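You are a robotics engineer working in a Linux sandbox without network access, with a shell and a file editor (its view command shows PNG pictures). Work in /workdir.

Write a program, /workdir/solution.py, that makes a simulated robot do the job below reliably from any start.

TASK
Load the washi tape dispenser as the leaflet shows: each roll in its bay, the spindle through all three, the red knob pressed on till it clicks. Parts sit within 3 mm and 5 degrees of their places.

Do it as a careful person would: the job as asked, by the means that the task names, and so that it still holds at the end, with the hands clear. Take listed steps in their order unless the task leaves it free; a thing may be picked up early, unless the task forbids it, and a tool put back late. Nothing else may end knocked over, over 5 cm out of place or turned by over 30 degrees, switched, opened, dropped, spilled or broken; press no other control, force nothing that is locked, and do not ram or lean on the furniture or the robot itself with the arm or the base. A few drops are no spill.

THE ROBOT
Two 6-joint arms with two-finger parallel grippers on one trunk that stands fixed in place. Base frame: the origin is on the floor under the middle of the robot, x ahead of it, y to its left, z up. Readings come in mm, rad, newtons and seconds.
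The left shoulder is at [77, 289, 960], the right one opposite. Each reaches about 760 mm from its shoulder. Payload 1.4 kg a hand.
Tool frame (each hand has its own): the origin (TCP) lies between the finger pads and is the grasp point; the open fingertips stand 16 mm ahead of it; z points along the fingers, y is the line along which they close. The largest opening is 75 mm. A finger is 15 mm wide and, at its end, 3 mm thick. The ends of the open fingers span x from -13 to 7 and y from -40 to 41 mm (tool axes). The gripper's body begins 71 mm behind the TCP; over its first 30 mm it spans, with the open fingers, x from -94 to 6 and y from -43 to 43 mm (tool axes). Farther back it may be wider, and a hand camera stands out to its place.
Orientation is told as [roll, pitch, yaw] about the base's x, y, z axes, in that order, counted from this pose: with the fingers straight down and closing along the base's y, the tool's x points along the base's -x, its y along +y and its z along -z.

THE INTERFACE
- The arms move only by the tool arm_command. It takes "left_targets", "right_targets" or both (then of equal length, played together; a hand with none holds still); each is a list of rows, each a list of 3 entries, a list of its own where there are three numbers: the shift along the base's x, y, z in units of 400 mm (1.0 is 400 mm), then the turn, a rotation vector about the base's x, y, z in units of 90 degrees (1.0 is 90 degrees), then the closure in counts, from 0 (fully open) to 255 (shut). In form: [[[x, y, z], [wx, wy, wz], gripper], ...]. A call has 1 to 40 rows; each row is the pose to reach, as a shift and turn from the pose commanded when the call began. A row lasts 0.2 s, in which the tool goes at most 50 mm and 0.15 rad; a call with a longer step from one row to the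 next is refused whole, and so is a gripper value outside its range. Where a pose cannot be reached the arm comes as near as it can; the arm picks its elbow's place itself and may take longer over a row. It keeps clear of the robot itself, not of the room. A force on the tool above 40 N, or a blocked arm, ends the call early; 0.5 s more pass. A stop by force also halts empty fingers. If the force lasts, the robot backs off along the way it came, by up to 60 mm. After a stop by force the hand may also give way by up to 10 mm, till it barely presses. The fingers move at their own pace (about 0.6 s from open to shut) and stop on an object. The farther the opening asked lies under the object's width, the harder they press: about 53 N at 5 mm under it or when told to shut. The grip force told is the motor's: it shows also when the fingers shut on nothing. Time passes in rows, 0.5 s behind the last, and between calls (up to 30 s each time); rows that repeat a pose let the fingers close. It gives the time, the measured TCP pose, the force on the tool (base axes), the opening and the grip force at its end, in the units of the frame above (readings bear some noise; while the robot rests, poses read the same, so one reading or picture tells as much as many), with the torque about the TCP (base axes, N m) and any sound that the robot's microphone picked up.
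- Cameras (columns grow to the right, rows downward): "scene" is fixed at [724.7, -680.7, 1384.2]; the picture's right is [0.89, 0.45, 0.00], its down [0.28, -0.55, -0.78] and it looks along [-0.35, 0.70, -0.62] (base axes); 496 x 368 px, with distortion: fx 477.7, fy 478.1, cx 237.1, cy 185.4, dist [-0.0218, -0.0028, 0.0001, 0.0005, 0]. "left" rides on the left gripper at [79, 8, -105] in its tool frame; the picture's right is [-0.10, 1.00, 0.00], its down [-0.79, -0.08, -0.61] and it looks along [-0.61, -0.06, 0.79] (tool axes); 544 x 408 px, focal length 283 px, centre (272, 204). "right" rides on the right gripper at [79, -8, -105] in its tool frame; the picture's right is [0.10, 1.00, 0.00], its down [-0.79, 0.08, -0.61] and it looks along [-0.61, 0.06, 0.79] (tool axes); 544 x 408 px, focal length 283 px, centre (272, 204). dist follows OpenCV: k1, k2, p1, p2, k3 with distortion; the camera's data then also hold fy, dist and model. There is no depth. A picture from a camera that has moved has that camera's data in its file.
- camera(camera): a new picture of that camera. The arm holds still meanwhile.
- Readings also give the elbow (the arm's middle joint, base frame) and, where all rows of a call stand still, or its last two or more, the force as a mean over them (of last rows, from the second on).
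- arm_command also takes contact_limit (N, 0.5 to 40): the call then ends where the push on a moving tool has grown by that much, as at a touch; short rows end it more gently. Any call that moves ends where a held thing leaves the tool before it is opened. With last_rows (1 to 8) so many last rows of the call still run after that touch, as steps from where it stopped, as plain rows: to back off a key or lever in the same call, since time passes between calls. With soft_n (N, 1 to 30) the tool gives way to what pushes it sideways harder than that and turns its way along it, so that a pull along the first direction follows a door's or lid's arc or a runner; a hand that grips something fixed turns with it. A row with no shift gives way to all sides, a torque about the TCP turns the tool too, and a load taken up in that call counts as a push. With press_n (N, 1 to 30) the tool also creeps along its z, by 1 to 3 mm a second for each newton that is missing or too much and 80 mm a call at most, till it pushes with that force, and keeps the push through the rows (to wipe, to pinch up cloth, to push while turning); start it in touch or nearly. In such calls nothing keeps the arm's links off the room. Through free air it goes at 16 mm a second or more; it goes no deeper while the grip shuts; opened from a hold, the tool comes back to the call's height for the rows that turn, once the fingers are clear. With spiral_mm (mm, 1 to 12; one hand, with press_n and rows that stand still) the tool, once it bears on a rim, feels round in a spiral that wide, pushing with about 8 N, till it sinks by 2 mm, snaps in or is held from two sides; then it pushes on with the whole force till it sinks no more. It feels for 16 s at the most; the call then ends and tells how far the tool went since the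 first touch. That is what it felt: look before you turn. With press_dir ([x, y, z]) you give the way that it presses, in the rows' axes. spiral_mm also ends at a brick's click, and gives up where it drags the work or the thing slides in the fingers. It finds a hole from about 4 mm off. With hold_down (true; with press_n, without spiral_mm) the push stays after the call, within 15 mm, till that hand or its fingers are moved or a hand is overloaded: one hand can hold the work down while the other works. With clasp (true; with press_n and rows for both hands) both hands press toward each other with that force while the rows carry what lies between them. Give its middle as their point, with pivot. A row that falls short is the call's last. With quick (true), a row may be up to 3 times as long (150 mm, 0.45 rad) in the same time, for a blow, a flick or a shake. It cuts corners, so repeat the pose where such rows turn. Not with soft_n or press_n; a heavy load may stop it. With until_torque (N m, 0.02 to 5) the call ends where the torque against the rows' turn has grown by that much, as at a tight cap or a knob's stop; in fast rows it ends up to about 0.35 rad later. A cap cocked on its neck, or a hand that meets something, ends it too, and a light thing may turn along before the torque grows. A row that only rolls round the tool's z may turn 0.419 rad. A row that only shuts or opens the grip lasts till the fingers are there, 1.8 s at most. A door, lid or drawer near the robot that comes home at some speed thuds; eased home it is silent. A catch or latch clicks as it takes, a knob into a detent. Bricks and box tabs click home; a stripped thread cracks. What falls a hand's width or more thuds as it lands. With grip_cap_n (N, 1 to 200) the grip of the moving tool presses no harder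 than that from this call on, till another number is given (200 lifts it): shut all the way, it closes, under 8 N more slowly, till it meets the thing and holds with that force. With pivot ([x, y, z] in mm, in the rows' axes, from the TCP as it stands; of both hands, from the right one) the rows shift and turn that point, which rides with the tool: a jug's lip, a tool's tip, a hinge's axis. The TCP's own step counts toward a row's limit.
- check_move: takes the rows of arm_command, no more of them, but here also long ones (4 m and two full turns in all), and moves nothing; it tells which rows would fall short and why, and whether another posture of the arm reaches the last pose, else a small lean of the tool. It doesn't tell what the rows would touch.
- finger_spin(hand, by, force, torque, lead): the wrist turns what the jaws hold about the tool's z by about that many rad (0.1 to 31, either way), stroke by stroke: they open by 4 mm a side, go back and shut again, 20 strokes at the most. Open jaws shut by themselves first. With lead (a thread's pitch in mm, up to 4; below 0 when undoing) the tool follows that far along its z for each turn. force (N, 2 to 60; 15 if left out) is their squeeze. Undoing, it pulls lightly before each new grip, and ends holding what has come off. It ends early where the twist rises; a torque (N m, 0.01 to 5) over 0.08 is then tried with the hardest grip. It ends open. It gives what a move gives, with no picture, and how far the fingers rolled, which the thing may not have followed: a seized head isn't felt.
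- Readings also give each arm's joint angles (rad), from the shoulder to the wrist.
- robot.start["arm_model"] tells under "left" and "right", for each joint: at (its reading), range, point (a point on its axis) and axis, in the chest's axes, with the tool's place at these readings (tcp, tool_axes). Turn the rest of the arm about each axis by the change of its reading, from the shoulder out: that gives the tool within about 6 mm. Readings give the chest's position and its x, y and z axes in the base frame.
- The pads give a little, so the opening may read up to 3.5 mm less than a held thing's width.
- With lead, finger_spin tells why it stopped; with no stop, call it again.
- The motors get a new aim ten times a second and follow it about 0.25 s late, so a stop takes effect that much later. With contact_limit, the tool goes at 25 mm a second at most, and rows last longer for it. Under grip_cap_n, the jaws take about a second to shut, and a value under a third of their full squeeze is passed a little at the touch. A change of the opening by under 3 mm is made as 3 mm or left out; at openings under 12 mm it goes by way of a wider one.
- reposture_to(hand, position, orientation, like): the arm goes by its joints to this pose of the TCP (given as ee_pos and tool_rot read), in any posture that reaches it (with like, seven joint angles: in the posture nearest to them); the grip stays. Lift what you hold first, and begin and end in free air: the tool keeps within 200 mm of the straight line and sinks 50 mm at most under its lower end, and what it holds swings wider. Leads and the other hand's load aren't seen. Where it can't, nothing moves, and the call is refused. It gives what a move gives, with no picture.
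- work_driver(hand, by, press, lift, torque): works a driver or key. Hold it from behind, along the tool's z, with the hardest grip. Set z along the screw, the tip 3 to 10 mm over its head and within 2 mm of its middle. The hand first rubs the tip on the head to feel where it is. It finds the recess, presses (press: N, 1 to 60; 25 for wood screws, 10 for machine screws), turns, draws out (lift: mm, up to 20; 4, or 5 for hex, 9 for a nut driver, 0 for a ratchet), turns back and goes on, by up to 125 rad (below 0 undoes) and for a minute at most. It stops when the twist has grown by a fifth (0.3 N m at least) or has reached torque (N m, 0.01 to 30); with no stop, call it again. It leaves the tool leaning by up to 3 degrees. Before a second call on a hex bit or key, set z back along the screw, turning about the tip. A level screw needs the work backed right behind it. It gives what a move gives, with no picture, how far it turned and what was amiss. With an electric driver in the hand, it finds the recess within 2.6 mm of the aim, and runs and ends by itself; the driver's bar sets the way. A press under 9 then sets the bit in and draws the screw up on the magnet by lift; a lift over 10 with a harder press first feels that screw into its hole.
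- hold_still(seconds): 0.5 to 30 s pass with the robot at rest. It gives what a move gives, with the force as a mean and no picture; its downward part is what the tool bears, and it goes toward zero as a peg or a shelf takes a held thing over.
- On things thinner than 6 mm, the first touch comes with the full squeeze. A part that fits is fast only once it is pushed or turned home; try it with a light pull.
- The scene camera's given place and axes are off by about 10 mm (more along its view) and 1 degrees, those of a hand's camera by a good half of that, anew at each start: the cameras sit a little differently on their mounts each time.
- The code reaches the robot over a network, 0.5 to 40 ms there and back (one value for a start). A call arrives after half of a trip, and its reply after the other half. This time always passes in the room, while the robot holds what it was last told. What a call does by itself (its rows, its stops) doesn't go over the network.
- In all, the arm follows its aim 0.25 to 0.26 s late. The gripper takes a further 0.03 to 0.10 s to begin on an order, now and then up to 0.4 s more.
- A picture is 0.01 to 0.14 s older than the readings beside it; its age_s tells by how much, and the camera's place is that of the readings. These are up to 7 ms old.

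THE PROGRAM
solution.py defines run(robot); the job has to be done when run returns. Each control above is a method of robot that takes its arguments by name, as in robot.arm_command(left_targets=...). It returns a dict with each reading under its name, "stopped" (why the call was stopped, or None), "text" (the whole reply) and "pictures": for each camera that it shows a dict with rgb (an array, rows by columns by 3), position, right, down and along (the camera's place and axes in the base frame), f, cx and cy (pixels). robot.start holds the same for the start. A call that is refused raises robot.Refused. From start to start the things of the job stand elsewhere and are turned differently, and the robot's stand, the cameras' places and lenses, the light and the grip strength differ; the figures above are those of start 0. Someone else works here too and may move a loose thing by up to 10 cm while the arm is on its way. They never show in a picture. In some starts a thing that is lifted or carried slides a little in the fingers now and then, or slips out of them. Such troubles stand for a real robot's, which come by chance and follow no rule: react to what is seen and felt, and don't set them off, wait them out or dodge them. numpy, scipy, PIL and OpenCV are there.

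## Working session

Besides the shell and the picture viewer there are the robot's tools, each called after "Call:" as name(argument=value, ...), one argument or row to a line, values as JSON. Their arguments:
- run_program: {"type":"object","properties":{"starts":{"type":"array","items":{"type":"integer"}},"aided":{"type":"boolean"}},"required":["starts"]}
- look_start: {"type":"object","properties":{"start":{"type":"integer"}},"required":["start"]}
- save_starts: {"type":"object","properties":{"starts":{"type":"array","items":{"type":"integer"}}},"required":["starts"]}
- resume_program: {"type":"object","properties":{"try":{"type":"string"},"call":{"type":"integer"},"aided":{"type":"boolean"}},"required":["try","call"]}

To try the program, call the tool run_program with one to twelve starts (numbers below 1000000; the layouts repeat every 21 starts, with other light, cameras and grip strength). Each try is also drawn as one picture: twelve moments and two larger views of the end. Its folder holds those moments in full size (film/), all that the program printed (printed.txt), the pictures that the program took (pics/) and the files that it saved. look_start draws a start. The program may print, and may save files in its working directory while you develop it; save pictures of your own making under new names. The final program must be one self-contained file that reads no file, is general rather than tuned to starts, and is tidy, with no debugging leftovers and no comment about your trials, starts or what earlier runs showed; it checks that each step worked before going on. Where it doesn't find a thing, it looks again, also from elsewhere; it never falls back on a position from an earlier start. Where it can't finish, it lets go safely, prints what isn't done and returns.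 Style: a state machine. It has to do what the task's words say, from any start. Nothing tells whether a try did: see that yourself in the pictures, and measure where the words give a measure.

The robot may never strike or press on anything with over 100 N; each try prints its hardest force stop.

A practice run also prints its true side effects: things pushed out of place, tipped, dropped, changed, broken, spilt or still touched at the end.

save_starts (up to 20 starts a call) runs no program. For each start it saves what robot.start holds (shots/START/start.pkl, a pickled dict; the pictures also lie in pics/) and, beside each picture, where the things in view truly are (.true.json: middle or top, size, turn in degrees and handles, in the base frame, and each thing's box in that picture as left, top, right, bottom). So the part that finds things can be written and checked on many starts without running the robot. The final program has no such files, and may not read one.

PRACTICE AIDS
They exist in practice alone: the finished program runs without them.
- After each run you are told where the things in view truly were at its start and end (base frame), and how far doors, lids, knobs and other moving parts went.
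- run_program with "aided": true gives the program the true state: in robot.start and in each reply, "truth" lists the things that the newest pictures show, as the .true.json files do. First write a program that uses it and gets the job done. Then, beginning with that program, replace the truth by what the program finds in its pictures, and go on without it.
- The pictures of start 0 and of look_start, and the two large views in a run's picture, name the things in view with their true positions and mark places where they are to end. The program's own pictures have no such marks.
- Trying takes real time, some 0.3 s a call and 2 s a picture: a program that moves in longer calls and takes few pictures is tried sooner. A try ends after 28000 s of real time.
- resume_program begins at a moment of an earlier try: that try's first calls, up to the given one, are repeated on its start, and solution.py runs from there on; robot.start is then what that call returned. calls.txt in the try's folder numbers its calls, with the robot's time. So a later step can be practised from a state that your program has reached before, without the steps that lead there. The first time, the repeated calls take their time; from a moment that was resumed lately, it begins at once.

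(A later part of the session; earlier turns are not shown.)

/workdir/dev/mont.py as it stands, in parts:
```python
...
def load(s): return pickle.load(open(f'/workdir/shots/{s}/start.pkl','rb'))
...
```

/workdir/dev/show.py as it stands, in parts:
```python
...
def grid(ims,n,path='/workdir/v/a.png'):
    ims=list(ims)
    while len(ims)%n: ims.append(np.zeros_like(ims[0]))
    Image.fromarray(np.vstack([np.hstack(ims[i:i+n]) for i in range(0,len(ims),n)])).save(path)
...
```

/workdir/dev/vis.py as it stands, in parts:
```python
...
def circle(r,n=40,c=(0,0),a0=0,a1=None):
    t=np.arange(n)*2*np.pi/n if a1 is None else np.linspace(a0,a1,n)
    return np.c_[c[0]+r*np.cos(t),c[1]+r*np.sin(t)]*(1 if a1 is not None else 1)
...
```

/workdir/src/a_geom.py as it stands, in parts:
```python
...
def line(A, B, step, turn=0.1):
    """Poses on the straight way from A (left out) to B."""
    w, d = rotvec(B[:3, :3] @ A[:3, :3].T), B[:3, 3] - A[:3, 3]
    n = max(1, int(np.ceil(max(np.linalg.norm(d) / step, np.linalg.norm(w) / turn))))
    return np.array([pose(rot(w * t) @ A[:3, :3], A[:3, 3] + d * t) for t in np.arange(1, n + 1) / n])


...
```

```bash
cd /workdir; cat dev/t1.py dev/rec.py; cat dev/vis.py; cat dev/models.py; cat dev/show.py
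```

```text
def run(robot):
    np.set_printoptions(precision=1,suppress=True,linewidth=200)
    b=Body(robot);rng=np.random.default_rng(0)
    a=b.arms['left'];r=b.arms['right']
    b.send({r:[r.joints(pose(hand_turn(0,0),[280,-330,1000]))]})
    def go(q,n=1,dw=0):
        q0=a.q.copy();path=[q0+(q-q0)*t for t in np.arange(1,n+1)/n]
        A=a.aims(path);b.send({a:A+[A[-1]]*dw})
        return q0
    G=pose(hand_turn(-45*DEG,57*DEG),[480,0,880])
    q=a.joints(G);go(q,20)
    print('err',(a.q-q)*1e3,a.tool()[:3,3]-G[:3,3])
    for i in range(4):
        q0=a.q.copy();b.take(robot.hold_still(seconds=2));print('creep',(a.q-q0)*1e3)
    for i in range(30):
        d=rng.normal(size=3)*[1,3,8][i%3];q=a.joints(shift(*d)@G)
        q0=go(q,1+(i%3==2)*2,i//15*2)
        print('want',(q-q0)*1e3,'got',(a.q-q0)*1e3,'lead',(a.aim-a.q)*1e3,a.tool()[:3,3]-G[:3,3]-d)
    b.send({a:[a.q+a.slack.mean(0)]})
    for i in range(2):
        q0=a.q.copy();b.take(robot.hold_still(seconds=2));print('creep',(a.q-q0)*1e3)
    for az,tilt,roll in[(-30,45,0),(-30,0,40),(-30,0,-30),(60,30,0)]:
        G=pose(hand_turn(az*DEG,tilt*DEG,roll*DEG),[440,80,860]);go(a.joints(G),15)
        a.closure=255;b.send({a:[a.aim]})
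        G[2,3]=765;go(a.joints(G),10);print('room',a.room(a.joints(G)))
        try:
          for z in range(755,670,-12):
            G[2,3]=z;b.send({a:[a.joints(G)]*2});J=a.jacobian(a.q);J[:3]/=1000
            tq=J.T@np.r_[a.force,b.reply['left_wrist_torque']]
            print('z',z,a.tool()[:3,3],'F',a.force,'dq',(a.aim-a.q)*1e3,'tq',np.round(tq*10),'K',-tq/(a.aim-a.q))
            if np.linalg.norm(a.force)>25: break
        except Stopped as e: print(e)
        G[2,3]=860;b.send({a:list(a.joints(line(a.motor_pose(a.aim),G,15)))})


class _Rec:
    def __init__(s,robot):
        import pickle
        s._r=robot;s.start=robot.start;s.Refused=robot.Refused;s._f=open('rec.pkl','wb');s._p=pickle;s._put('start',{},robot.start)
    def _put(s,n,k,r): s._p.dump((n,k,r),s._f);s._f.flush()
    def __getattr__(s,n):
        def call(**k):
            try: r=getattr(s._r,n)(**k)
            except s.Refused as e: s._put(n,k,('refused',str(e)));raise
            s._put(n,k,r);return r
        return call
_run=run
def run(robot): _run(_Rec(robot))
from base import *
from scipy.spatial import ConvexHull
class Solid:
    """Convex pieces and points along their edges."""
    def __init__(s): s.planes=[];s.verts=[];s.rows=[];s.tags=[];s._a=None
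    def edge(s,a,b,n1,n2,sharp,step,tag,w=1.):
        L=np.linalg.norm(b-a);n=int(L/step+0.613)or 1
        for t in (np.arange(n)+.5)/n:
            s.rows.append(np.r_[a+(b-a)*t,(b-a)/L,n1,n2,sharp,w*min(1,L/n/step)]);s.tags.append(tag)
    def prism(s,poly,x0,x1,tag='',step=3.,ends=(1,1),w=1.,sharp=True):
        poly=np.asarray(poly,float);d=np.roll(poly,-1,0)-poly
        N=np.c_[np.zeros(len(d)),d[:,1],-d[:,0]];N/=np.linalg.norm(N,axis=1)[:,None]
        A=np.c_[np.full(len(d),x0),poly];B=np.c_[np.full(len(d),x1),poly];X=np.array([1.,0,0])
        s.planes.append(np.vstack([np.c_[N,-(N*A).sum(1)],[-1,0,0,x0],[1,0,0,-x1]]));s.verts.append(np.vstack([A,B]))
        for i in range(len(d)):
            j=(i+1)%len(d)
            s.edge(A[i],B[i],N[i-1],N[i],sharp and N[i-1]@N[i]<.8,step,tag,w)
            if ends[0]: s.edge(A[i],A[j],-X,N[i],sharp,step,tag,w)
            if ends[1]: s.edge(B[i],B[j],X,N[i],sharp,step,tag,w)
    def hull(s,V,tag='',step=3.,sharp=False):
        V=np.asarray(V,float);h=ConvexHull(V);s.planes.append(h.equations);s.verts.append(V)
        for i,nb in enumerate(h.neighbors):
            for k,j in enumerate(nb):
                if j>i and h.equations[i,:3]@h.equations[j,:3]<.9999:
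                    a,b=np.delete(h.simplices[i],k);s.edge(V[a],V[b],h.equations[i,:3],h.equations[j,:3],sharp,step,tag)
    def place(s,k,M):
        """move the last piece, whose edge points begin at k"""
        for r in s.rows[k:]: r[:12]=(r[:12].reshape(4,3)@M[:3,:3].T).ravel();r[:3]+=M[:3,3]
        s.planes[-1]=s.planes[-1]@inv(M);s.verts[-1]=app(M,s.verts[-1])
    def ring(s,x,side,c,r,tag='',n=24,w=1.):
        P=np.c_[np.full(n,x),circle(r,n,c)];N=np.array([side,0.,0])
        for i in range(n): s.edge(P[i-1],P[i],N,N,True,2*np.pi*r/n,tag,w)
    @property
    def a(s):
        if s._a is None: s._a=np.array(s.rows)
        return s._a
    def hides(s,eye,P):
        """which points P lie behind or inside the solid, seen from eye (own frame)"""
        hid=np.zeros(len(P),bool);d=P-eye;L=np.linalg.norm(d,axis=1)
        for pl in s.planes:
            e=pl[:,:3]@eye+pl[:,3]+.12;k=d@pl[:,:3].T;k[np.abs(k)<1e-9]=1e-9
            t=-e/k
            t0=np.where(k<0,t,0).max(1);t1=np.where(k>0,t,1).min(1)
            hid|=np.minimum(t1,1)>t0
        return hid
    def visible(s,eye):
        a=s.a;v=eye-a[:,:3];f1=(v*a[:,6:9]).sum(1)>0;f2=(v*a[:,9:12]).sum(1)>0
        i=np.flatnonzero((f1!=f2)|(f1&f2&(a[:,12]>0)))
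        return i[~s.hides(eye,a[i,:3])]
def circle(r,n=40,c=(0,0),a0=0,a1=None):
    t=np.arange(n)*2*np.pi/n if a1 is None else np.linspace(a0,a1,n)
    return np.c_[c[0]+r*np.cos(t),c[1]+r*np.sin(t)]*(1 if a1 is not None else 1)
def rect(y0,y1,z0,z1): return [(y0,z0),(y1,z0),(y1,z1),(y0,z1)]
def app(M,P): return np.asarray(P)@M[:3,:3].T+M[:3,3]
class View:
    def __init__(s,p):
        s.rgb=p['rgb'];s.h,s.w=s.rgb.shape[:2]
        U,_,V=np.linalg.svd(np.array([p['right'],p['down'],p['along']]).T)
        s.T=T(U@V,p['position']);s.f=np.array([p['f'],p.get('fy',p['f'])]);s.c=np.array([p['cx'],p['cy']])-.5
        s.dist=np.array(p.get('dist',np.zeros(5)),float)
        s.im=cv2.GaussianBlur(s.rgb.astype(np.float32),(0,0),.6);s.blocked=np.zeros((s.h,s.w),bool)
    def proj(s,P):
        x=P[...,:2]/np.maximum(P[...,2:],1)
        if s.dist.any():
            k1,k2,p1,p2,k3=s.dist;r=np.minimum((x**2).sum(-1),1.5);u,v=x[...,0],x[...,1];g=1+r*(k1+r*(k2+r*k3))
            x=np.stack([u*g+2*p1*u*v+p2*(r+2*u*u),v*g+p1*(r+2*v*v)+2*p2*u*v],-1)
        return x*s.f+s.c
    def at(s,im,uv): return cv2.remap(im,uv[...,0].astype(np.float32),uv[...,1].astype(np.float32),cv2.INTER_LINEAR,borderMode=cv2.BORDER_REPLICATE)
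    def free(s,uv,m=2):
        ok=(uv[:,0]>m)&(uv[:,0]<s.w-1-m)&(uv[:,1]>m)&(uv[:,1]<s.h-1-m)
        i=np.round(uv[ok]).astype(int);ok[ok]=~s.blocked[i[:,1],i[:,0]];return ok
    def samples(s,sol,M,others=()):
        i=sol.visible(inv(M)[:3,3]);P=app(M,sol.a[i,:3])
        ok=(P[:,2]>20)&s.free(s.proj(P))
        for o,Mo in others:
            Mi=inv(Mo);ok&=~o.hides(Mi[:3,3],app(Mi,P))
        i=i[ok];P=P[ok];uv=s.proj(P);t=s.proj(P+sol.a[i,3:6]@M[:3,:3].T)-uv
        L=np.linalg.norm(t,axis=1)+1e-9;t/=L[:,None]
        return i,uv,np.c_[-t[:,1],t[:,0]],sol.a[i,13]*np.minimum(1,L*P[:,2]/s.f[0]*1.3)
    def edges(s,uv,n,reach):
        """offsets and strengths of the colour steps along each normal"""
        o=np.arange(-reach-2,reach+2.1,.5);t=np.c_[n[:,1],-n[:,0]]
        G=uv[:,None]+o[None,:,None]*n[:,None]
        I=sum(s.at(s.im,G+k*t[:,None]) for k in(-1.5,0,1.5))/3
        g=np.linalg.norm(I[:,2:]-I[:,:-2],axis=2);lum=I[:,1:-1].mean(2)
        a,b,c=g[:,:-2],g[:,1:-1],g[:,2:]
        peak=(b>a)&(b>=c)
        off=o[2:-2]+.25*(a-c)/np.minimum(a-2*b+c,-1e-6)
        k=b/(3+.05*lum[:,1:-1])
        return np.where(peak,off,0),np.where(peak,k*k/(1+k*k)*(1+np.minimum(k,6)/6)/2,0)
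def twist(d): return T(rv(d[3:]),d[:3])
def untwist(M): return np.r_[M[:3,3],lg(M[:3,:3])]
def pose_jac(v,M,P,n):
    C=app(M,P);z=C[:,2];nf=n*v.f
    g=np.c_[nf/z[:,None],-(nf*C[:,:2]).sum(1)/z**2]@M[:3,:3]
    return np.c_[g,np.cross(P,g)]
def match(off,st,r,sig):
    w=st*np.exp(-.5*((off-r[:,None])/sig)**2);S=w.sum(1)
    return (w*off).sum(1)/(S+1e-9),S/(S+.25)
def fit(v,sol,M,sigma=(15,15,15,.1,.1,.1),sigs=(6,4,2.5,1.5,1,.7),others=(),M0=None):
    M0=M if M0 is None else M0;W=np.diag(1/np.square(sigma)) if np.ndim(sigma)==1 else sigma
    H=W;score=0
    for sig in sigs:
        i,uv,n,w0=v.samples(sol,M,others)
        if len(i)<8: return M,0,W
        off,st=v.edges(uv,n,int(3*sig+1));P=sol.a[i,:3]
        for _ in range(4):
            r=((v.proj(app(M,P))-uv)*n).sum(1);y,w=match(off,st,r,sig);w=w*w0/(2*sig*sig+.3)
            Jm=pose_jac(v,M,P,n);H=Jm.T@(Jm*w[:,None])+W
            M=M@twist(np.linalg.solve(H,Jm.T@(w*(y-r))-W@untwist(inv(M0)@M)))
    r=((v.proj(app(M,P))-uv)*n).sum(1)
    score=((st*np.exp(-.5*((off-r[:,None])/.8)**2)).max(1)*w0).sum()/w0.sum()
    return M,score,H
def shift_search(v,sol,M,reach=40,others=()):
    """turn the camera so that the model's edges meet the picture's best"""
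    i,uv,n,w0=v.samples(sol,M,others)
    if len(i)<8: return M
    im=cv2.GaussianBlur(v.im,(0,0),1.2);gx=cv2.Sobel(im,-1,1,0)/8;gy=cv2.Sobel(im,-1,0,1)/8;lum=2+.03*im.mean(2)
    S=np.zeros((2*reach+1,2*reach+1));b=np.round(np.arctan2(n[:,1],n[:,0])/np.pi*8).astype(int)%8;p=np.round(uv).astype(int)
    for k in np.unique(b):
        g=np.linalg.norm(gx*np.float32(np.cos(k*np.pi/8))+gy*np.float32(np.sin(k*np.pi/8)),axis=2)/lum
        g=np.pad(cv2.GaussianBlur(g*g/(1+g*g),(0,0),1.5),reach)
        for (x,y),w in zip(p[b==k],w0[b==k]): S+=w*g[y:y+2*reach+1,x:x+2*reach+1]
    dy,dx=np.array(np.unravel_index(S.argmax(),S.shape))-reach
    c=(uv.mean(0)-v.c)/v.f;a=unit([*c,1]);b=unit([*(c+np.array([dx,dy])/v.f),1])
    return T(rv(np.cross(a,b)))@M
def draw(v,items,k=3,g=.7,box=None):
    im=cv2.resize((255*(v.rgb/255.)**g).astype(np.uint8),None,fx=k,fy=k,interpolation=cv2.INTER_CUBIC)
    for j,(sol,M) in enumerate(items):
        i,uv,n,w=v.samples(sol,M,[x for q,x in enumerate(items) if q!=j])
        for p,q in zip(uv,n):
            t=np.array([q[1],-q[0]])*.7;a=(p-t+.5)*k-.5;b=(p+t+.5)*k-.5
            cv2.line(im,tuple((a*16).astype(int).tolist()),tuple((b*16).astype(int).tolist()),[(0,255,0),(0,255,255),(255,0,255),(0,80,255),(255,255,255)][j%5],1,cv2.LINE_AA,4)
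    if box is not None:
        x,y,w,h=box;x=int(np.clip(x,0,v.w-w));y=int(np.clip(y,0,v.h-h));im=im[y*k:(y+h)*k,x*k:(x+w)*k]
    return np.ascontiguousarray(im[::-1,::-1])

def multi_fit(v,sol,M0,n=16,spread=(0,0,0,.05,.05,.05),depth=8,reach=40,others=(),sigma=(15,15,15,.1,.1,.1),seed=0):
    rng=np.random.default_rng(seed);out=[]
    for k in range(n):
        M=M0@twist(rng.normal(size=6)*spread*(k>0));M[:3,3]+=unit(M[:3,3])*rng.normal()*depth*(k>0)
        if reach: M=shift_search(v,sol,M,reach,others)
        out.append(fit(v,sol,M,sigma,(4,3,2,1.2),others))
    out.sort(key=lambda r:-r[1])
    return max((fit(v,sol,r[0],sigma,(2,1.5,1,.7,.7),others) for r in out[:3]),key=lambda r:r[1])
from vis import *
SP=dict(bx=66,by=48.9,zb0=6.1,zb=14,xo=50.5,xi=38.5,y0=9,w=27.8,z0=43,R=21,zs=17,cx=50.4,cy0=-45.8,cy1=-36.4,cz=34.1,cz0=31.3,d1=-13.5,d2=8.5,dt=2,dw=23.2,dz=32,dzs=28,vw=25,vi=21,vz=28.5,v0=12,rc=9.3,px0=39,px1=49,py0=-45,py1=-37)
def stand_model(p):
    s=Solid();y0=p['y0']
    s.prism(rect(-p['by'],p['by'],p['zb0'],p['zb']),-p['bx'],p['bx'],'base')
    d=np.array([p['w'],p['zs']-p['z0']]);a=np.arctan2(d[1],d[0])+np.arccos(p['R']/np.linalg.norm(d))
    arch=[(y0-p['w'],p['zs']),(y0-p['w'],p['zb']),(y0+p['w'],p['zb']),(y0+p['w'],p['zs']),*circle(p['R'],22,(y0,p['z0']),a,np.pi-a)]
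    for k in(-1,1):
        x0,x1=sorted([k*p['xi'],k*p['xo']]);s.prism(arch,x0,x1,'arch')
        s.ring(x0,-1,(y0,p['z0']),p['rc'],'hole',w=.5);s.ring(x1,1,(y0,p['z0']),p['rc'],'hole',w=.5)
        s.prism(rect(p['py0'],p['py1'],p['zb'],p['cz0']),*sorted([k*p['px0'],k*p['px1']]),'post')
        q=[(y0,p['v0']),(y0+k*p['vw'],p['v0']),(y0+k*p['vw'],p['vz']),(y0+k*p['vi'],p['vz'])]
        s.prism(q[::k],-p['xi'],p['xi'],'cradle',ends=(0,0),w=.5)
    for x in(p['d1'],p['d2']): 
        k=len(s.rows);s.prism([(-p['dt'],p['dzs']),(-p['dt'],p['zb']),(p['dt'],p['zb']),(p['dt'],p['dzs']),(0,p['dz'])],-p['dw'],p['dw'],'divider',ends=(0,0));s.place(k,T(Rz(np.pi/2),[x,y0,0]))
    s.prism(rect(p['cy0'],p['cy1'],p['cz0'],p['cz']),-p['cx'],p['cx'],'cutter')
    return s
def calibrate(build,p,obs,free,sigs=(2,1.5,1,1,.7,.7),prior=3.):
    """obs: list of [view,M]; joint refinement of shape parameters and poses"""
    p=dict(p);p0=dict(p);nf=len(free)
    for sig in sigs:
        sol=build(p);dS=[]
        for k in free:
            for e in (1e-3,-1e-3):
                b=build({**p,k:p[k]+e}).a
                if b.shape==sol.a.shape: dS.append((b[:,:3]-sol.a[:,:3])/e);break
            else: dS.append(np.zeros_like(sol.a[:,:3]))
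        H=np.eye(nf)/prior**2;g=np.array([p0[k]-p[k] for k in free])/prior**2;sc=[]
        for o in obs:
            v=o[0];oth=o[2] if len(o)>2 else ()
            o[1],s_,_=fit(v,sol,o[1],sigs=(sig,sig),others=oth);M=o[1];sc.append(s_)
            i,uv,n,w0=v.samples(sol,M,oth);off,st=v.edges(uv,n,int(3*sig+1));y,w=match(off,st,np.zeros(len(i)),sig);w=w*w0
            Jm=pose_jac(v,M,sol.a[i,:3],n);Js=np.array([(Jm[:,:3]*d[i]).sum(1) for d in dS]).T
            A=Jm.T@(Jm*w[:,None])+np.eye(6)*1e-4;B=Js.T@(Jm*w[:,None]);K=B@np.linalg.inv(A)
            H+=Js.T@(Js*w[:,None])-K@B.T;g+=Js.T@(w*y)-K@(Jm.T@(w*y))
        for k,d in zip(free,np.linalg.solve(H,g)): p[k]+=d*1.3
        print(sig,np.round(np.mean(sc),3))
    return {k:round(float(x),2) for k,x in p.items()}
def dark_mask(v):
    im=v.im;m=(im.max(2)<95)&(im[...,0]-im[...,2]<.25*im[...,0]+3)
    m=cv2.morphologyEx(m.astype(np.uint8),cv2.MORPH_OPEN,np.ones((3,3)));n,l=cv2.connectedComponents(m)
    keep=np.unique(l[-60:][m[-60:]>0]);return cv2.dilate(np.isin(l,keep).astype(np.uint8),np.ones((5,5)))>0
import pickle,sys,numpy as np,cv2
from PIL import Image
def grid(ims,n,path='/workdir/v/a.png'):
    ims=list(ims)
    while len(ims)%n: ims.append(np.zeros_like(ims[0]))
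    Image.fromarray(np.vstack([np.hstack(ims[i:i+n]) for i in range(0,len(ims),n)])).save(path)
def log(run):
    import glob
    return pickle.load(open(glob.glob(f'/workdir/runs/{run}*/log.pkl' if 'start' not in run else f'/workdir/runs/{run}/log.pkl')[0],'rb'))
def zoom(im,x0,y0,w,h,k=4,g=0.6,ticks=True):
    c=(255*(im[y0:y0+h,x0:x0+w]/255.)**g).astype(np.uint8)
    z=cv2.resize(c,None,fx=k,fy=k,interpolation=cv2.INTER_CUBIC)
    if ticks:
        for x in range((x0+19)//20*20,x0+w,20):
            X=int((x-x0+.5)*k);cv2.line(z,(X,0),(X,8),(0,255,255),1);cv2.putText(z,str(x),(X-12,20),0,.4,(0,255,255),1)
        for y in range((y0+19)//20*20,y0+h,20):
            Y=int((y-y0+.5)*k);cv2.line(z,(0,Y),(8,Y),(0,255,255),1);cv2.putText(z,str(y),(10,Y+4),0,.4,(0,255,255),1)
    return z
```

```bash
cd /workdir; cat dev/base.py; cat dev/c6.py; export OMP_NUM_THREADS=1; python3 -c "
import json,glob
for s in range(21):
    d={}
    for f in glob.glob(f'shots/{s}/pics/*.true.json'):
        t=json.load(open(f))
        if s==0 and 'scene' in f: print(json.dumps(t)[:2500])
        break
"; ls shots/0 shots/0/pics; ls runs
```

```text
import numpy as np, cv2, pickle, time
from scipy.spatial.transform import Rotation as Rot
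R0=np.diag([-1.,1,-1])
def rv(v): return cv2.Rodrigues(np.asarray(v,float))[0]
def lg(R): return Rot.from_matrix(R).as_rotvec()
def Rx(a): return rv([a,0,0])
def Ry(a): return rv([0,a,0])
def Rz(a): return rv([0,0,a])
def T(R=np.eye(3),p=(0,0,0)):
    M=np.eye(4);M[:3,:3]=R;M[:3,3]=p;return M
def inv(M): return T(M[:3,:3].T,-M[:3,:3].T@M[:3,3])
def rpy(r): return Rot.from_euler('xyz',r).as_matrix()@R0
def unit(v): v=np.asarray(v,float);return v/np.linalg.norm(v)
D=np.pi/180
J=[0,1,3,4,5,6]
class Kin:
    def __init__(s,start,side):
        m=start['arm_model'][side]
        C=np.array(start['chest axes']).T;c=np.array(start['chest position'])
        s.q0=np.array(m['at'])[J];s.rng=np.array(m['range'])[J]
        s.pt=np.array(m['point'])[J]@C.T+c;s.ax=np.array([unit(a) for a in np.array(m['axis'])[J]@C.T])
        U,_,V=np.linalg.svd(C@np.array(m['tool_axes']).T)
        s.M=T(U@V,C@np.array(m['tcp'])+c)
    def fk(s,q,jac=False):
        A=np.eye(4);P=[];W=[]
        for i in range(6):
            P.append(A[:3,:3]@s.pt[i]+A[:3,3]);W.append(A[:3,:3]@s.ax[i])
            R=rv(s.ax[i]*(q[i]-s.q0[i]));A=A@T(R,s.pt[i]-R@s.pt[i])
        A=A@s.M
        if not jac: return A
        P=np.array(P);W=np.array(W)
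        return A,np.vstack([np.cross(W,A[:3,3]-P).T,W.T]),P
    def ik(s,G,q=None,m=0.03,n=60):
        q=s.q0.copy() if q is None else np.array(q,float)
        w=np.array([1,1,1,200,200,200.])
        for i in range(n):
            A,Jm,_=s.fk(q,True)
            e=np.r_[G[:3,3]-A[:3,3],lg(G[:3,:3]@A[:3,:3].T)]*w
            if np.abs(e).max()<0.05: return q,True
            Jw=Jm*w[:,None]
            d=np.linalg.solve(Jw.T@Jw+np.eye(6)*20,Jw.T@e)
            d*=min(1,0.4/np.abs(d).max())
            q=np.clip(q+d,s.rng[:,0]+m,s.rng[:,1]-m)
        return q,np.abs(e).max()<1
    def iks(s,G,m=0.03):
        az=np.arctan2(G[1,3]-s.pt[0][1],G[0,3]-s.pt[0][0])*s.ax[0][2]
        for q6 in (0,1.5,-1.5):
            q,ok=s.ik(G,[az,0.8,1.4,0.7,1.57,q6],m)
            if ok: return q,ok
        return q,False
class Bot:
    def __init__(s,robot):
        s.r=robot;s.last=robot.start;s.log=[]
        s.kin={h:Kin(robot.start,h) for h in('left','right')}
        s.cmd={h:s.pose(h) for h in s.kin};s.grip={h:0 for h in s.kin}
    def pose(s,h): return T(rpy(s.last[h+'_tool_rot']),s.last[h+'_ee_pos'])
    def q(s,h): return np.array(s.last[h+'_joint angles'])[J]
    def row(s,h,G,g):
        C=s.cmd[h]
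        return [list(map(float,(G[:3,3]-C[:3,3])/400)),list(map(float,lg(G[:3,:3]@C[:3,:3].T)/(np.pi/2))),int(g)]
    def play(s,paths,**kw):
        n=max(len(p) for p in paths.values())
        for a in range(0,n,40):
            args={};end={}
            for h,p in paths.items():
                p=p+[p[-1]]*(n-len(p));seg=p[a:a+40]
                args[h+'_targets']=[s.row(h,G,s.grip[h]) for G in seg];end[h]=seg[-1]
            s.last=s.r.arm_command(**args,**kw)
            s.cmd.update(end)
            if s.last['stopped']:
                print('STOP',s.last['stopped']);return False
        return True
    def line(s,A,B,step=40,ang=0.13):
        w=lg(B[:3,:3]@A[:3,:3].T);d=B[:3,3]-A[:3,3]
        n=max(1,int(np.ceil(max(np.linalg.norm(d)/step,np.linalg.norm(w)/ang))))
        return [T(rv(w*i/n)@A[:3,:3],A[:3,3]+d*i/n) for i in range(1,n+1)]
    def move(s,h,G,step=40,**kw): return s.play({h:s.line(s.cmd[h],G,step)},**kw)
    def jmove(s,h,G):
        k=s.kin[h];qa,_=k.ik(s.cmd[h],s.q(h));qb,ok=k.iks(G)
        if not ok: print('unreachable',h,G[:3,3]);return False
        n=int(np.abs(qb-qa).max()/0.05)+2;P=[];A=s.cmd[h]
        fine=[k.fk(qa+(qb-qa)*i/n) for i in range(1,n)]+[G]
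        prev=A;cand=None
        for F in fine:
            if cand is not None and len(s.line(prev,F))>1: P+=s.line(prev,cand);prev=cand
            cand=F
        P+=s.line(prev,G)
        return s.play({h:P})
    def setgrip(s,h,g,**kw):
        s.grip[h]=g;return s.play({h:[s.cmd[h]]},**kw)
    def pic(s,c,tag=''):
        r=s.r.camera(camera=c);s.log.append((tag,c,r));
        return r['pictures'][c]
    def save(s): pickle.dump(s.log,open('log.pkl','wb'))
CAM={'left':T(np.array([[-0.10,1,0],[-0.79,-0.08,-0.61],[-0.61,-0.06,0.79]]).T,[79,8,-105]),
     'right':T(np.array([[0.10,1,0],[-0.79,0.08,-0.61],[-0.61,0.06,0.79]]).T,[79,-8,-105])}
for _h in CAM:
    _U,_,_V=np.linalg.svd(CAM[_h][:3,:3]);CAM[_h][:3,:3]=_U@_V
def look_pose(h,target,az,el,dist,up=20*D):
    """tool pose whose camera sees target from direction az/el, `up` above the picture's middle"""
    d=np.array([np.cos(az)*np.cos(el),np.sin(az)*np.cos(el),-np.sin(el)])
    r=np.array([-np.sin(az),np.cos(az),0]);dn=np.cross(d,r)
    Rc=np.array([r,dn,d]).T@Rx(-up)
    return T(Rc,np.array(target)-d*dist)@inv(CAM[h])
from models import *
from show import *
from scipy.optimize import least_squares
from scipy.sparse import lil_matrix
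np.set_printoptions(precision=1,suppress=True,linewidth=190)
X0={('005_start1','left'):[-9.2,-.9,10.6,-.2,-.4,.1],('005_start1','right'):[4.1,1.5,-10.2,.1,0,-.1],('005_start4','left'):[2.7,7.6,3.8,-.1,-.6,0],('005_start4','right'):[4.2,4.8,-3,-.5,1.1,-.1],('005_start18','left'):[-2.9,2.2,-3.8,0,0,0],('005_start18','right'):[2.1,-4.7,4.8,.7,0,.2]}
obs=[];cams={}
for run,h in X0:
    st=pickle.load(open(f'/workdir/runs/{run}/mv.pkl','rb'))[1];v=View(st['pictures'][h])
    C=inv(T(rpy(st[h+'_tool_rot']),st[h+'_ee_pos']))@v.T;x=np.array(X0[run,h]);cams[run,h]=inv(T(rv(x[3:]*D),x[:3])@C)
    for tag,c,r in log(run):
        if tag[0]=='finger' and c==h: obs.append(((run,h),tag[1],View(r['pictures'][c])))
v=[o for o in obs if o[0]==('005_start4','right')][0][2];C=inv(cams['005_start4','right'])
def back(px,ax,val):
    u=544-30-px[0]/3-.5;w=408-px[1]/3-.5;d=C[:3,:3]@[*((np.array([u,w])-v.c)/v.f),1];return C[:3,3]+d*(val-C[ax,3])/d[ax]
lines=[(1,[(330,58,0,-35),(167,243,0,-12),(203,312,0,-10),(300,402,0,-8),(385,488,0,-5),(465,575,0,-3),(528,670,0,3),(543,666,0,0),(555,622,1,37.5),(553,420,1,37.5),(546,170,1,37.5)]),
(-1,[(808,155,0,3),(803,235,0,3),(830,254,0,3),(1015,263,0,3)][::1]),
(-1,[(1028,280,1,-37.5),(1000,450,1,-37.5),(978,660,1,-37.5),(983,700,0,0),(996,703,0,3),(1040,632,0,-3),(1140,558,0,-8),(1350,397,0,-8),(1455,283,0,-5),(1487,210,0,-2),(1345,45,0,-35)]),
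(0,[(560,139,0,0),(800,146,0,0)])]
V=[];seg=[];mov=[]
for m,pl in lines:
    for i,p in enumerate(pl):
        if i: seg.append((len(V)-1,len(V)))
        V.append(back(p[:2],p[2],p[3])-[0,m*37.5,0]);mov.append(m)
V=np.array(V);mov=np.array(mov);V0=V.copy();keys=list(cams);cam0=dict(cams)
S=[(a,b,t) for a,b in seg for n in [max(2,int(np.linalg.norm(v.proj(app(inv(C),V[[a]]))-v.proj(app(inv(C),V[[b]])))/4))] for t in(np.arange(n)+.5)/n]
A,B,Tt=[np.array(x) for x in zip(*S)]
def pts(V,h,w):
    W=V+np.outer(mov,[0,w/2,0]);W=W*([1,-1,1] if h=='left' else 1);return W[A]*(1-Tt[:,None])+W[B]*Tt[:,None],W[B]-W[A]
ray=np.array([unit(p+[0,m*37.5,0]-C[:3,3]) for p,m in zip(V0,mov)]);pad=np.array([p[2]==1 for m,pl in lines for p in pl])
x=np.zeros(36+V.size)
for wmin,sig,freeV in[(70,6,0),(70,3,0),(70,2,0),(50,5,1),(50,4,1),(50,3,1),(50,3,1),(50,2,1),(40,3,1),(40,2,1),(40,2,1),(40,1.5,1),(40,1,1),(40,1,1),(40,.7,1),(40,.7,1)]:
    dat=[]
    for k,w,vv in obs:
        if w<wmin: continue
        P,t=pts(V,k[1],w);uv=vv.proj(app(cams[k],P));tt=vv.proj(app(cams[k],P+t*.01))-uv;tt/=np.linalg.norm(tt,axis=1)[:,None];n=np.c_[-tt[:,1],tt[:,0]]
        off,st=vv.edges(uv,n,int(3*sig+1));G=uv[:,None]+off[...,None]*n[:,None];l=vv.im.mean(2)
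        a,b=vv.at(l,G+2*n[:,None]),vv.at(l,G-2*n[:,None])
        if k[1]=='left': a,b=b,a
        st=st*(a>b*1.5+5)*(b<110)
        y,wt=match(off,st,np.zeros(len(uv)),sig);wt*=vv.free(uv,4);dat.append((k,w,vv,uv+y[:,None]*n,n,np.sqrt(wt)*(1 if w>70 else .5)))
    def res(x):
        dV=x[36:].reshape(-1,3);r=[];dep=(dV*ray).sum(1)
        for k,w,vv,uv,n,wt in dat:
            M=cam0[k]@twist(x[6*keys.index(k):][:6]*[1,1,1,D,D,D]);r.append(((vv.proj(app(M,pts(V0+dV,k[1],w)[0]))-uv)*n).sum(1)*wt)
        return np.concatenate(r+[x[:36]/np.tile([1,1,1,.4,.4,.4],6)*2,(dV-dep[:,None]*ray).ravel()/(1.5 if freeV else .01),dep/(15 if freeV else .01),dV[pad,1]*3])
    x=least_squares(res,x,max_nfev=4).x
    V=V0+x[36:].reshape(-1,3);cams={k:cam0[k]@twist(x[6*i:][:6]*[1,1,1,D,D,D]) for i,k in enumerate(keys)}
    print(wmin,sig,np.mean([d[5].mean() for d in dat]).round(2),res(x)[:len(dat)*len(A)].std().round(2))
print(x[:36].reshape(6,6));print(np.c_[V,mov].tolist().__class__);print([[round(float(a),1) for a in r] for r in np.c_[V,mov]])
ims=[]
for k,w,vv in [obs[i] for i in(0,2,14,19,24,32)]:
    im=cv2.resize(vv.rgb,None,fx=1.5,fy=1.5)
    for p in vv.proj(app(cams[k],pts(V,k[1],w)[0])): cv2.circle(im,tuple(((p+.5)*1.5*16-8).astype(int).tolist()),14,(0,255,0),-1,cv2.LINE_AA,4)
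    ims.append(im[::-1,::-1][:400])
grid(ims,2);pickle.dump((V,mov,seg,cams),open('c6.pkl','wb'))
{"time_s": 0.0, "things": [{"name": "dispenser stand", "centre": [545.0, -85.0, 772.0], "size": [132.0, 98.0, 64.0], "yaw": -52.0, "tilt": 0, "foot_top_z": [740.0, 804.0], "box": [253, 207, 325, 282]}, {"name": "teal washi roll", "centre": [451.0, 3.0, 750.0], "size": [48.0, 48.0, 21.0], "yaw": -26.0, "tilt": 0, "foot_top_z": [740.0, 761.0], "box": [249, 192, 273, 215]}, {"name": "pink washi roll", "centre": [401.0, 122.0, 748.0], "size": [48.0, 48.0, 16.0], "yaw": 96.0, "tilt": 0, "foot_top_z": [740.0, 756.0], "box": [251, 157, 273, 176]}, {"name": "yellow washi roll", "centre": [342.0, -7.0, 753.0], "size": [48.0, 48.0, 26.0], "yaw": 59.0, "tilt": 0, "foot_top_z": [740.0, 766.0], "box": [199, 178, 222, 201]}, {"name": "spindle", "centre": [544.0, -234.0, 764.0], "size": [28.0, 28.0, 130.0], "yaw": -43.0, "tilt": 90, "foot_top_z": [750.0, 778.0], "box": [235, 272, 278, 342]}, {"name": "red end knob", "centre": [421.0, -163.0, 749.0], "size": [28.0, 28.0, 18.0], "yaw": 37.0, "tilt": 0, "foot_top_z": [740.0, 758.0], "box": [199, 245, 215, 262]}, {"name": "spindle rest", "centre": [549.0, -238.0, 752.0], "size": [70.0, 32.0, 24.0], "yaw": -43.0, "tilt": 0, "foot_top_z": [740.0, 764.0], "box": [237, 288, 271, 335]}, {"name": "dispenser leaflet", "centre": [652.0, 58.0, 880.0], "size": [420.0, 165.0, 279.0], "yaw": -45.0, "tilt": 0, "foot_top_z": [740.0, 1019.0], "box": [285, 43, 499, 319]}, {"name": "red-wheeled roller", "centre": [700.0, -361.0, 767.0], "size": [44.0, 44.0, 147.0], "yaw": 105.0, "tilt": 90, "foot_top_z": [745.0, 789.0], "box": [294, 366, 313, 381]}]}
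shots/0:
pics
start.pkl

shots/0/pics:
000_left.json
000_left.png
000_left.true.json
000_right.json
000_right.png
000_right.true.json
000_scene.json
000_scene.png
000_scene.true.json
003_start0
004_start0
005_start1
005_start18
005_start4
```

View /workdir/start0/pics/000_scene.png

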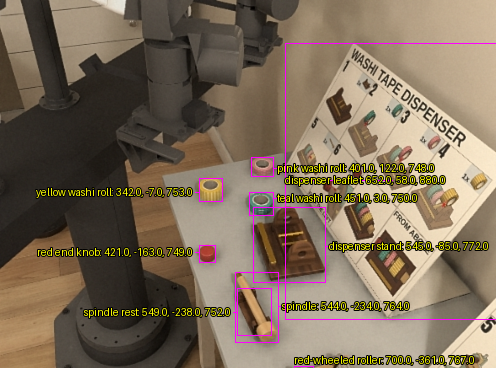

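```bash
cd /workdir; export OMP_NUM_THREADS=1; cat > dev/lay.py <<'E'
import json,glob,numpy as np,cv2
def things(s):
    d={}
    for f in sorted(glob.glob(f'/workdir/shots/{s}/pics/*.true.json')):
        for t in json.load(open(f))['things']: d[t['name']]=t
    return d
if __name__=='__main__':
  ims=[]
  for s in range(21):
    d=things(s);im=np.full((330,400,3),255,np.uint8)
    f=lambda p:(int(200-p[1]*.42),int(345-(p[0]-50)*.42))
    for y in(-300,300): cv2.circle(im,f((60,y)),int(490*.42),(200,200,200))
    for n,t in d.items():
        c=np.array(t['centre'][:2]);a=np.radians(t['yaw']);R=np.array([[np.cos(a),-np.sin(a)],[np.sin(a),np.cos(a)]]);sx,sy,sz=t['size']
        if t['tilt']==90: sx=sz
        col={'teal washi roll':(0,160,160),'pink washi roll':(255,100,180),'yellow washi roll':(220,190,0),'red end knob':(255,0,0),'dispenser stand':(100,50,0),'spindle':(200,150,90)}.get(n,(120,120,120))
        if 'washi' in n or 'knob' in n: cv2.circle(im,f(c),int(sx*.21),col,-1)
        else: cv2.polylines(im,[np.array([f(c+R@[i*sx/2,j*sy/2]) for i,j in[(1,1),(1,-1),(-1,-1),(-1,1)]])],True,col,1)
        if n=='dispenser stand': cv2.line(im,f(c),f(c+R@[0,-60]),col,2)
    cv2.putText(im,str(s),(5,20),0,.7,(0,0,0),2);ims.append(im)
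    print(s,{n.split()[0] if 'disp' not in n and 'rest' not in n else n.split()[-1]:(int(t['centre'][0]),int(t['centre'][1]),int(t['yaw'])) for n,t in d.items()})
  from show import grid
  grid(ims,5)
E
cd dev; python3 lay.py
```

```text
0 {'stand': (545, -85, -52), 'teal': (451, 3, -26), 'pink': (401, 122, 96), 'yellow': (342, -7, 59), 'spindle': (544, -234, -43), 'red': (421, -163, 37), 'rest': (549, -238, -43), 'leaflet': (652, 58, -45), 'red-wheeled': (700, -361, 105)}
1 {'stand': (508, -29, -38), 'teal': (352, 34, -59), 'pink': (379, 129, 174), 'yellow': (381, -64, -102), 'spindle': (464, -190, -52), 'red': (607, -107, -175), 'leaflet': (637, 71, -43), 'rest': (468, -194, -52)}
2 {'stand': (510, 124, -51), 'teal': (275, 114, 42), 'pink': (432, 57, 37), 'yellow': (363, 145, -105), 'spindle': (532, -48, -47), 'red': (644, 26, 21), 'rest': (680, -154, -45), 'leaflet': (617, 235, -45), 'red-wheeled': (665, -185, 105), 'plain': (703, -132, 87)}
3 {'stand': (587, 23, -61), 'teal': (354, 124, -56), 'pink': (433, 219, -170), 'yellow': (374, 30, -135), 'spindle': (517, -75, -56), 'red': (448, 3, -129), 'leaflet': (652, 200, -45), 'rest': (521, -80, -56)}
4 {'stand': (557, -25, -58), 'teal': (346, 5, 155), 'pink': (302, 69, 50), 'yellow': (466, 107, -58), 'spindle': (532, -171, -49), 'red': (452, -65, -117), 'rest': (716, -260, -45), 'leaflet': (659, 119, -45), 'red-wheeled': (701, -291, 105), 'plain': (738, -238, 87)}
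5 {'stand': (561, -11, 140), 'teal': (423, 81, -91), 'pink': (303, 52, 150), 'yellow': (378, 16, 126), 'spindle': (540, -171, -59), 'red': (461, -99, 152), 'rest': (543, -176, -59), 'leaflet': (652, 129, -45)}
6 {'stand': (571, -173, -19), 'teal': (490, -43, -15), 'pink': (408, 6, -126), 'yellow': (388, -149, 53), 'spindle': (528, -306, -40), 'red': (314, -76, -144), 'rest': (533, -310, -40), 'leaflet': (652, -12, -45)}
7 {'stand': (589, 91, 146), 'teal': (513, 188, 46), 'pink': (457, 263, -12), 'yellow': (388, 139, -23), 'spindle': (494, 43, -40), 'red': (475, -19, 15), 'rest': (499, 39, -40), 'leaflet': (667, 262, -45)}
8 {'stand': (510, 46, -55), 'teal': (434, 163, 47), 'pink': (605, -83, 3), 'yellow': (317, 46, 117), 'spindle': (501, -140, -54), 'red': (394, 26, -73), 'rest': (505, -145, -54), 'leaflet': (652, 129, -45)}
9 {'stand': (547, -28, -91), 'teal': (436, -11, 14), 'pink': (503, 162, -18), 'yellow': (416, 134, 61), 'spindle': (487, -186, -103), 'red': (504, 241, -169), 'rest': (472, -340, -90), 'red-wheeled': (440, -351, 60), 'plain': (504, -340, 42), 'leaflet': (708, -37, -90)}
10 {'stand': (580, -94, -3), 'teal': (541, 181, 115), 'pink': (450, 139, 71), 'yellow': (602, 85, 165), 'spindle': (459, 24, -110), 'red': (534, 248, 24), 'red-wheeled': (490, -301, 60), 'rest': (522, -290, -90), 'plain': (554, -290, 42), 'bearing': (467, -460, -90)}
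11 {'stand': (579, -40, -34), 'teal': (360, 65, 101), 'pink': (454, 144, 141), 'yellow': (485, 73, 117), 'spindle': (477, -96, -32), 'red': (326, 126, -33), 'rest': (482, -99, -32), 'leaflet': (637, 147, -45)}
12 {'stand': (551, -64, -41), 'teal': (432, 33, -152), 'pink': (348, 3, -148), 'yellow': (417, -94, -63), 'spindle': (519, -220, -59), 'red': (695, -166, -80), 'rest': (522, -225, -59), 'leaflet': (652, 58, -45)}
13 {'stand': (547, 68, 41), 'teal': (429, 178, -144), 'pink': (276, 226, 136), 'yellow': (330, 75, -165), 'spindle': (452, -5, -41), 'red': (339, 251, 152), 'rest': (456, -9, -41), 'leaflet': (617, 235, -45)}
14 {'stand': (539, 63, -171), 'teal': (542, 164, 1), 'pink': (560, 234, 108), 'yellow': (596, -43, 19), 'spindle': (533, -133, -87), 'red': (475, -46, 129), 'rest': (522, -290, -90), 'red-wheeled': (490, -301, 60), 'plain': (554, -290, 42), 'bearing': (467, -460, -90), 'leaflet': (736, 62, -88)}
15 {'stand': (535, 62, 134), 'teal': (409, 194, -11), 'pink': (274, 212, 89), 'yellow': (334, 157, 56), 'spindle': (457, -14, -57), 'red': (375, 77, 159), 'rest': (680, -154, -45), 'leaflet': (649, 167, -47), 'red-wheeled': (665, -184, 105), 'plain': (703, -132, 87)}
16 {'stand': (508, 17, -53), 'teal': (445, 131, -125), 'pink': (386, 177, -131), 'yellow': (280, 9, 57), 'spindle': (574, -175, -47), 'red': (629, -130, 56), 'leaflet': (625, 139, -47)}
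17 {'stand': (567, -43, -87), 'teal': (566, -228, 133), 'pink': (566, 125, 86), 'yellow': (460, 42, -44), 'spindle': (451, -77, -76), 'red': (469, 116, -176), 'red-wheeled': (490, -401, 60), 'bearing': (467, -620, -90), 'rest': (453, -83, -76), 'plain': (554, -390, 42), 'feed': (497, -750, -90)}
18 {'stand': (554, -10, -44), 'teal': (384, 41, -157), 'pink': (403, 155, -46), 'yellow': (431, -56, 168), 'spindle': (535, -142, -66), 'red': (356, 112, -22), 'rest': (538, -148, -66), 'leaflet': (652, 129, -45)}
19 {'stand': (572, 46, -49), 'teal': (414, 177, 179), 'pink': (337, 96, -144), 'yellow': (419, 47, 70), 'spindle': (490, -83, -41), 'red': (497, 149, 178), 'rest': (494, -87, -41), 'leaflet': (677, 159, -46)}
20 {'stand': (553, 0, -43), 'teal': (435, 80, -53), 'pink': (366, 159, 11), 'yellow': (404, -17, -66), 'spindle': (517, -154, -36), 'red': (579, -121, 0), 'leaflet': (689, 95, -44), 'rest': (522, -158, -36)}
```

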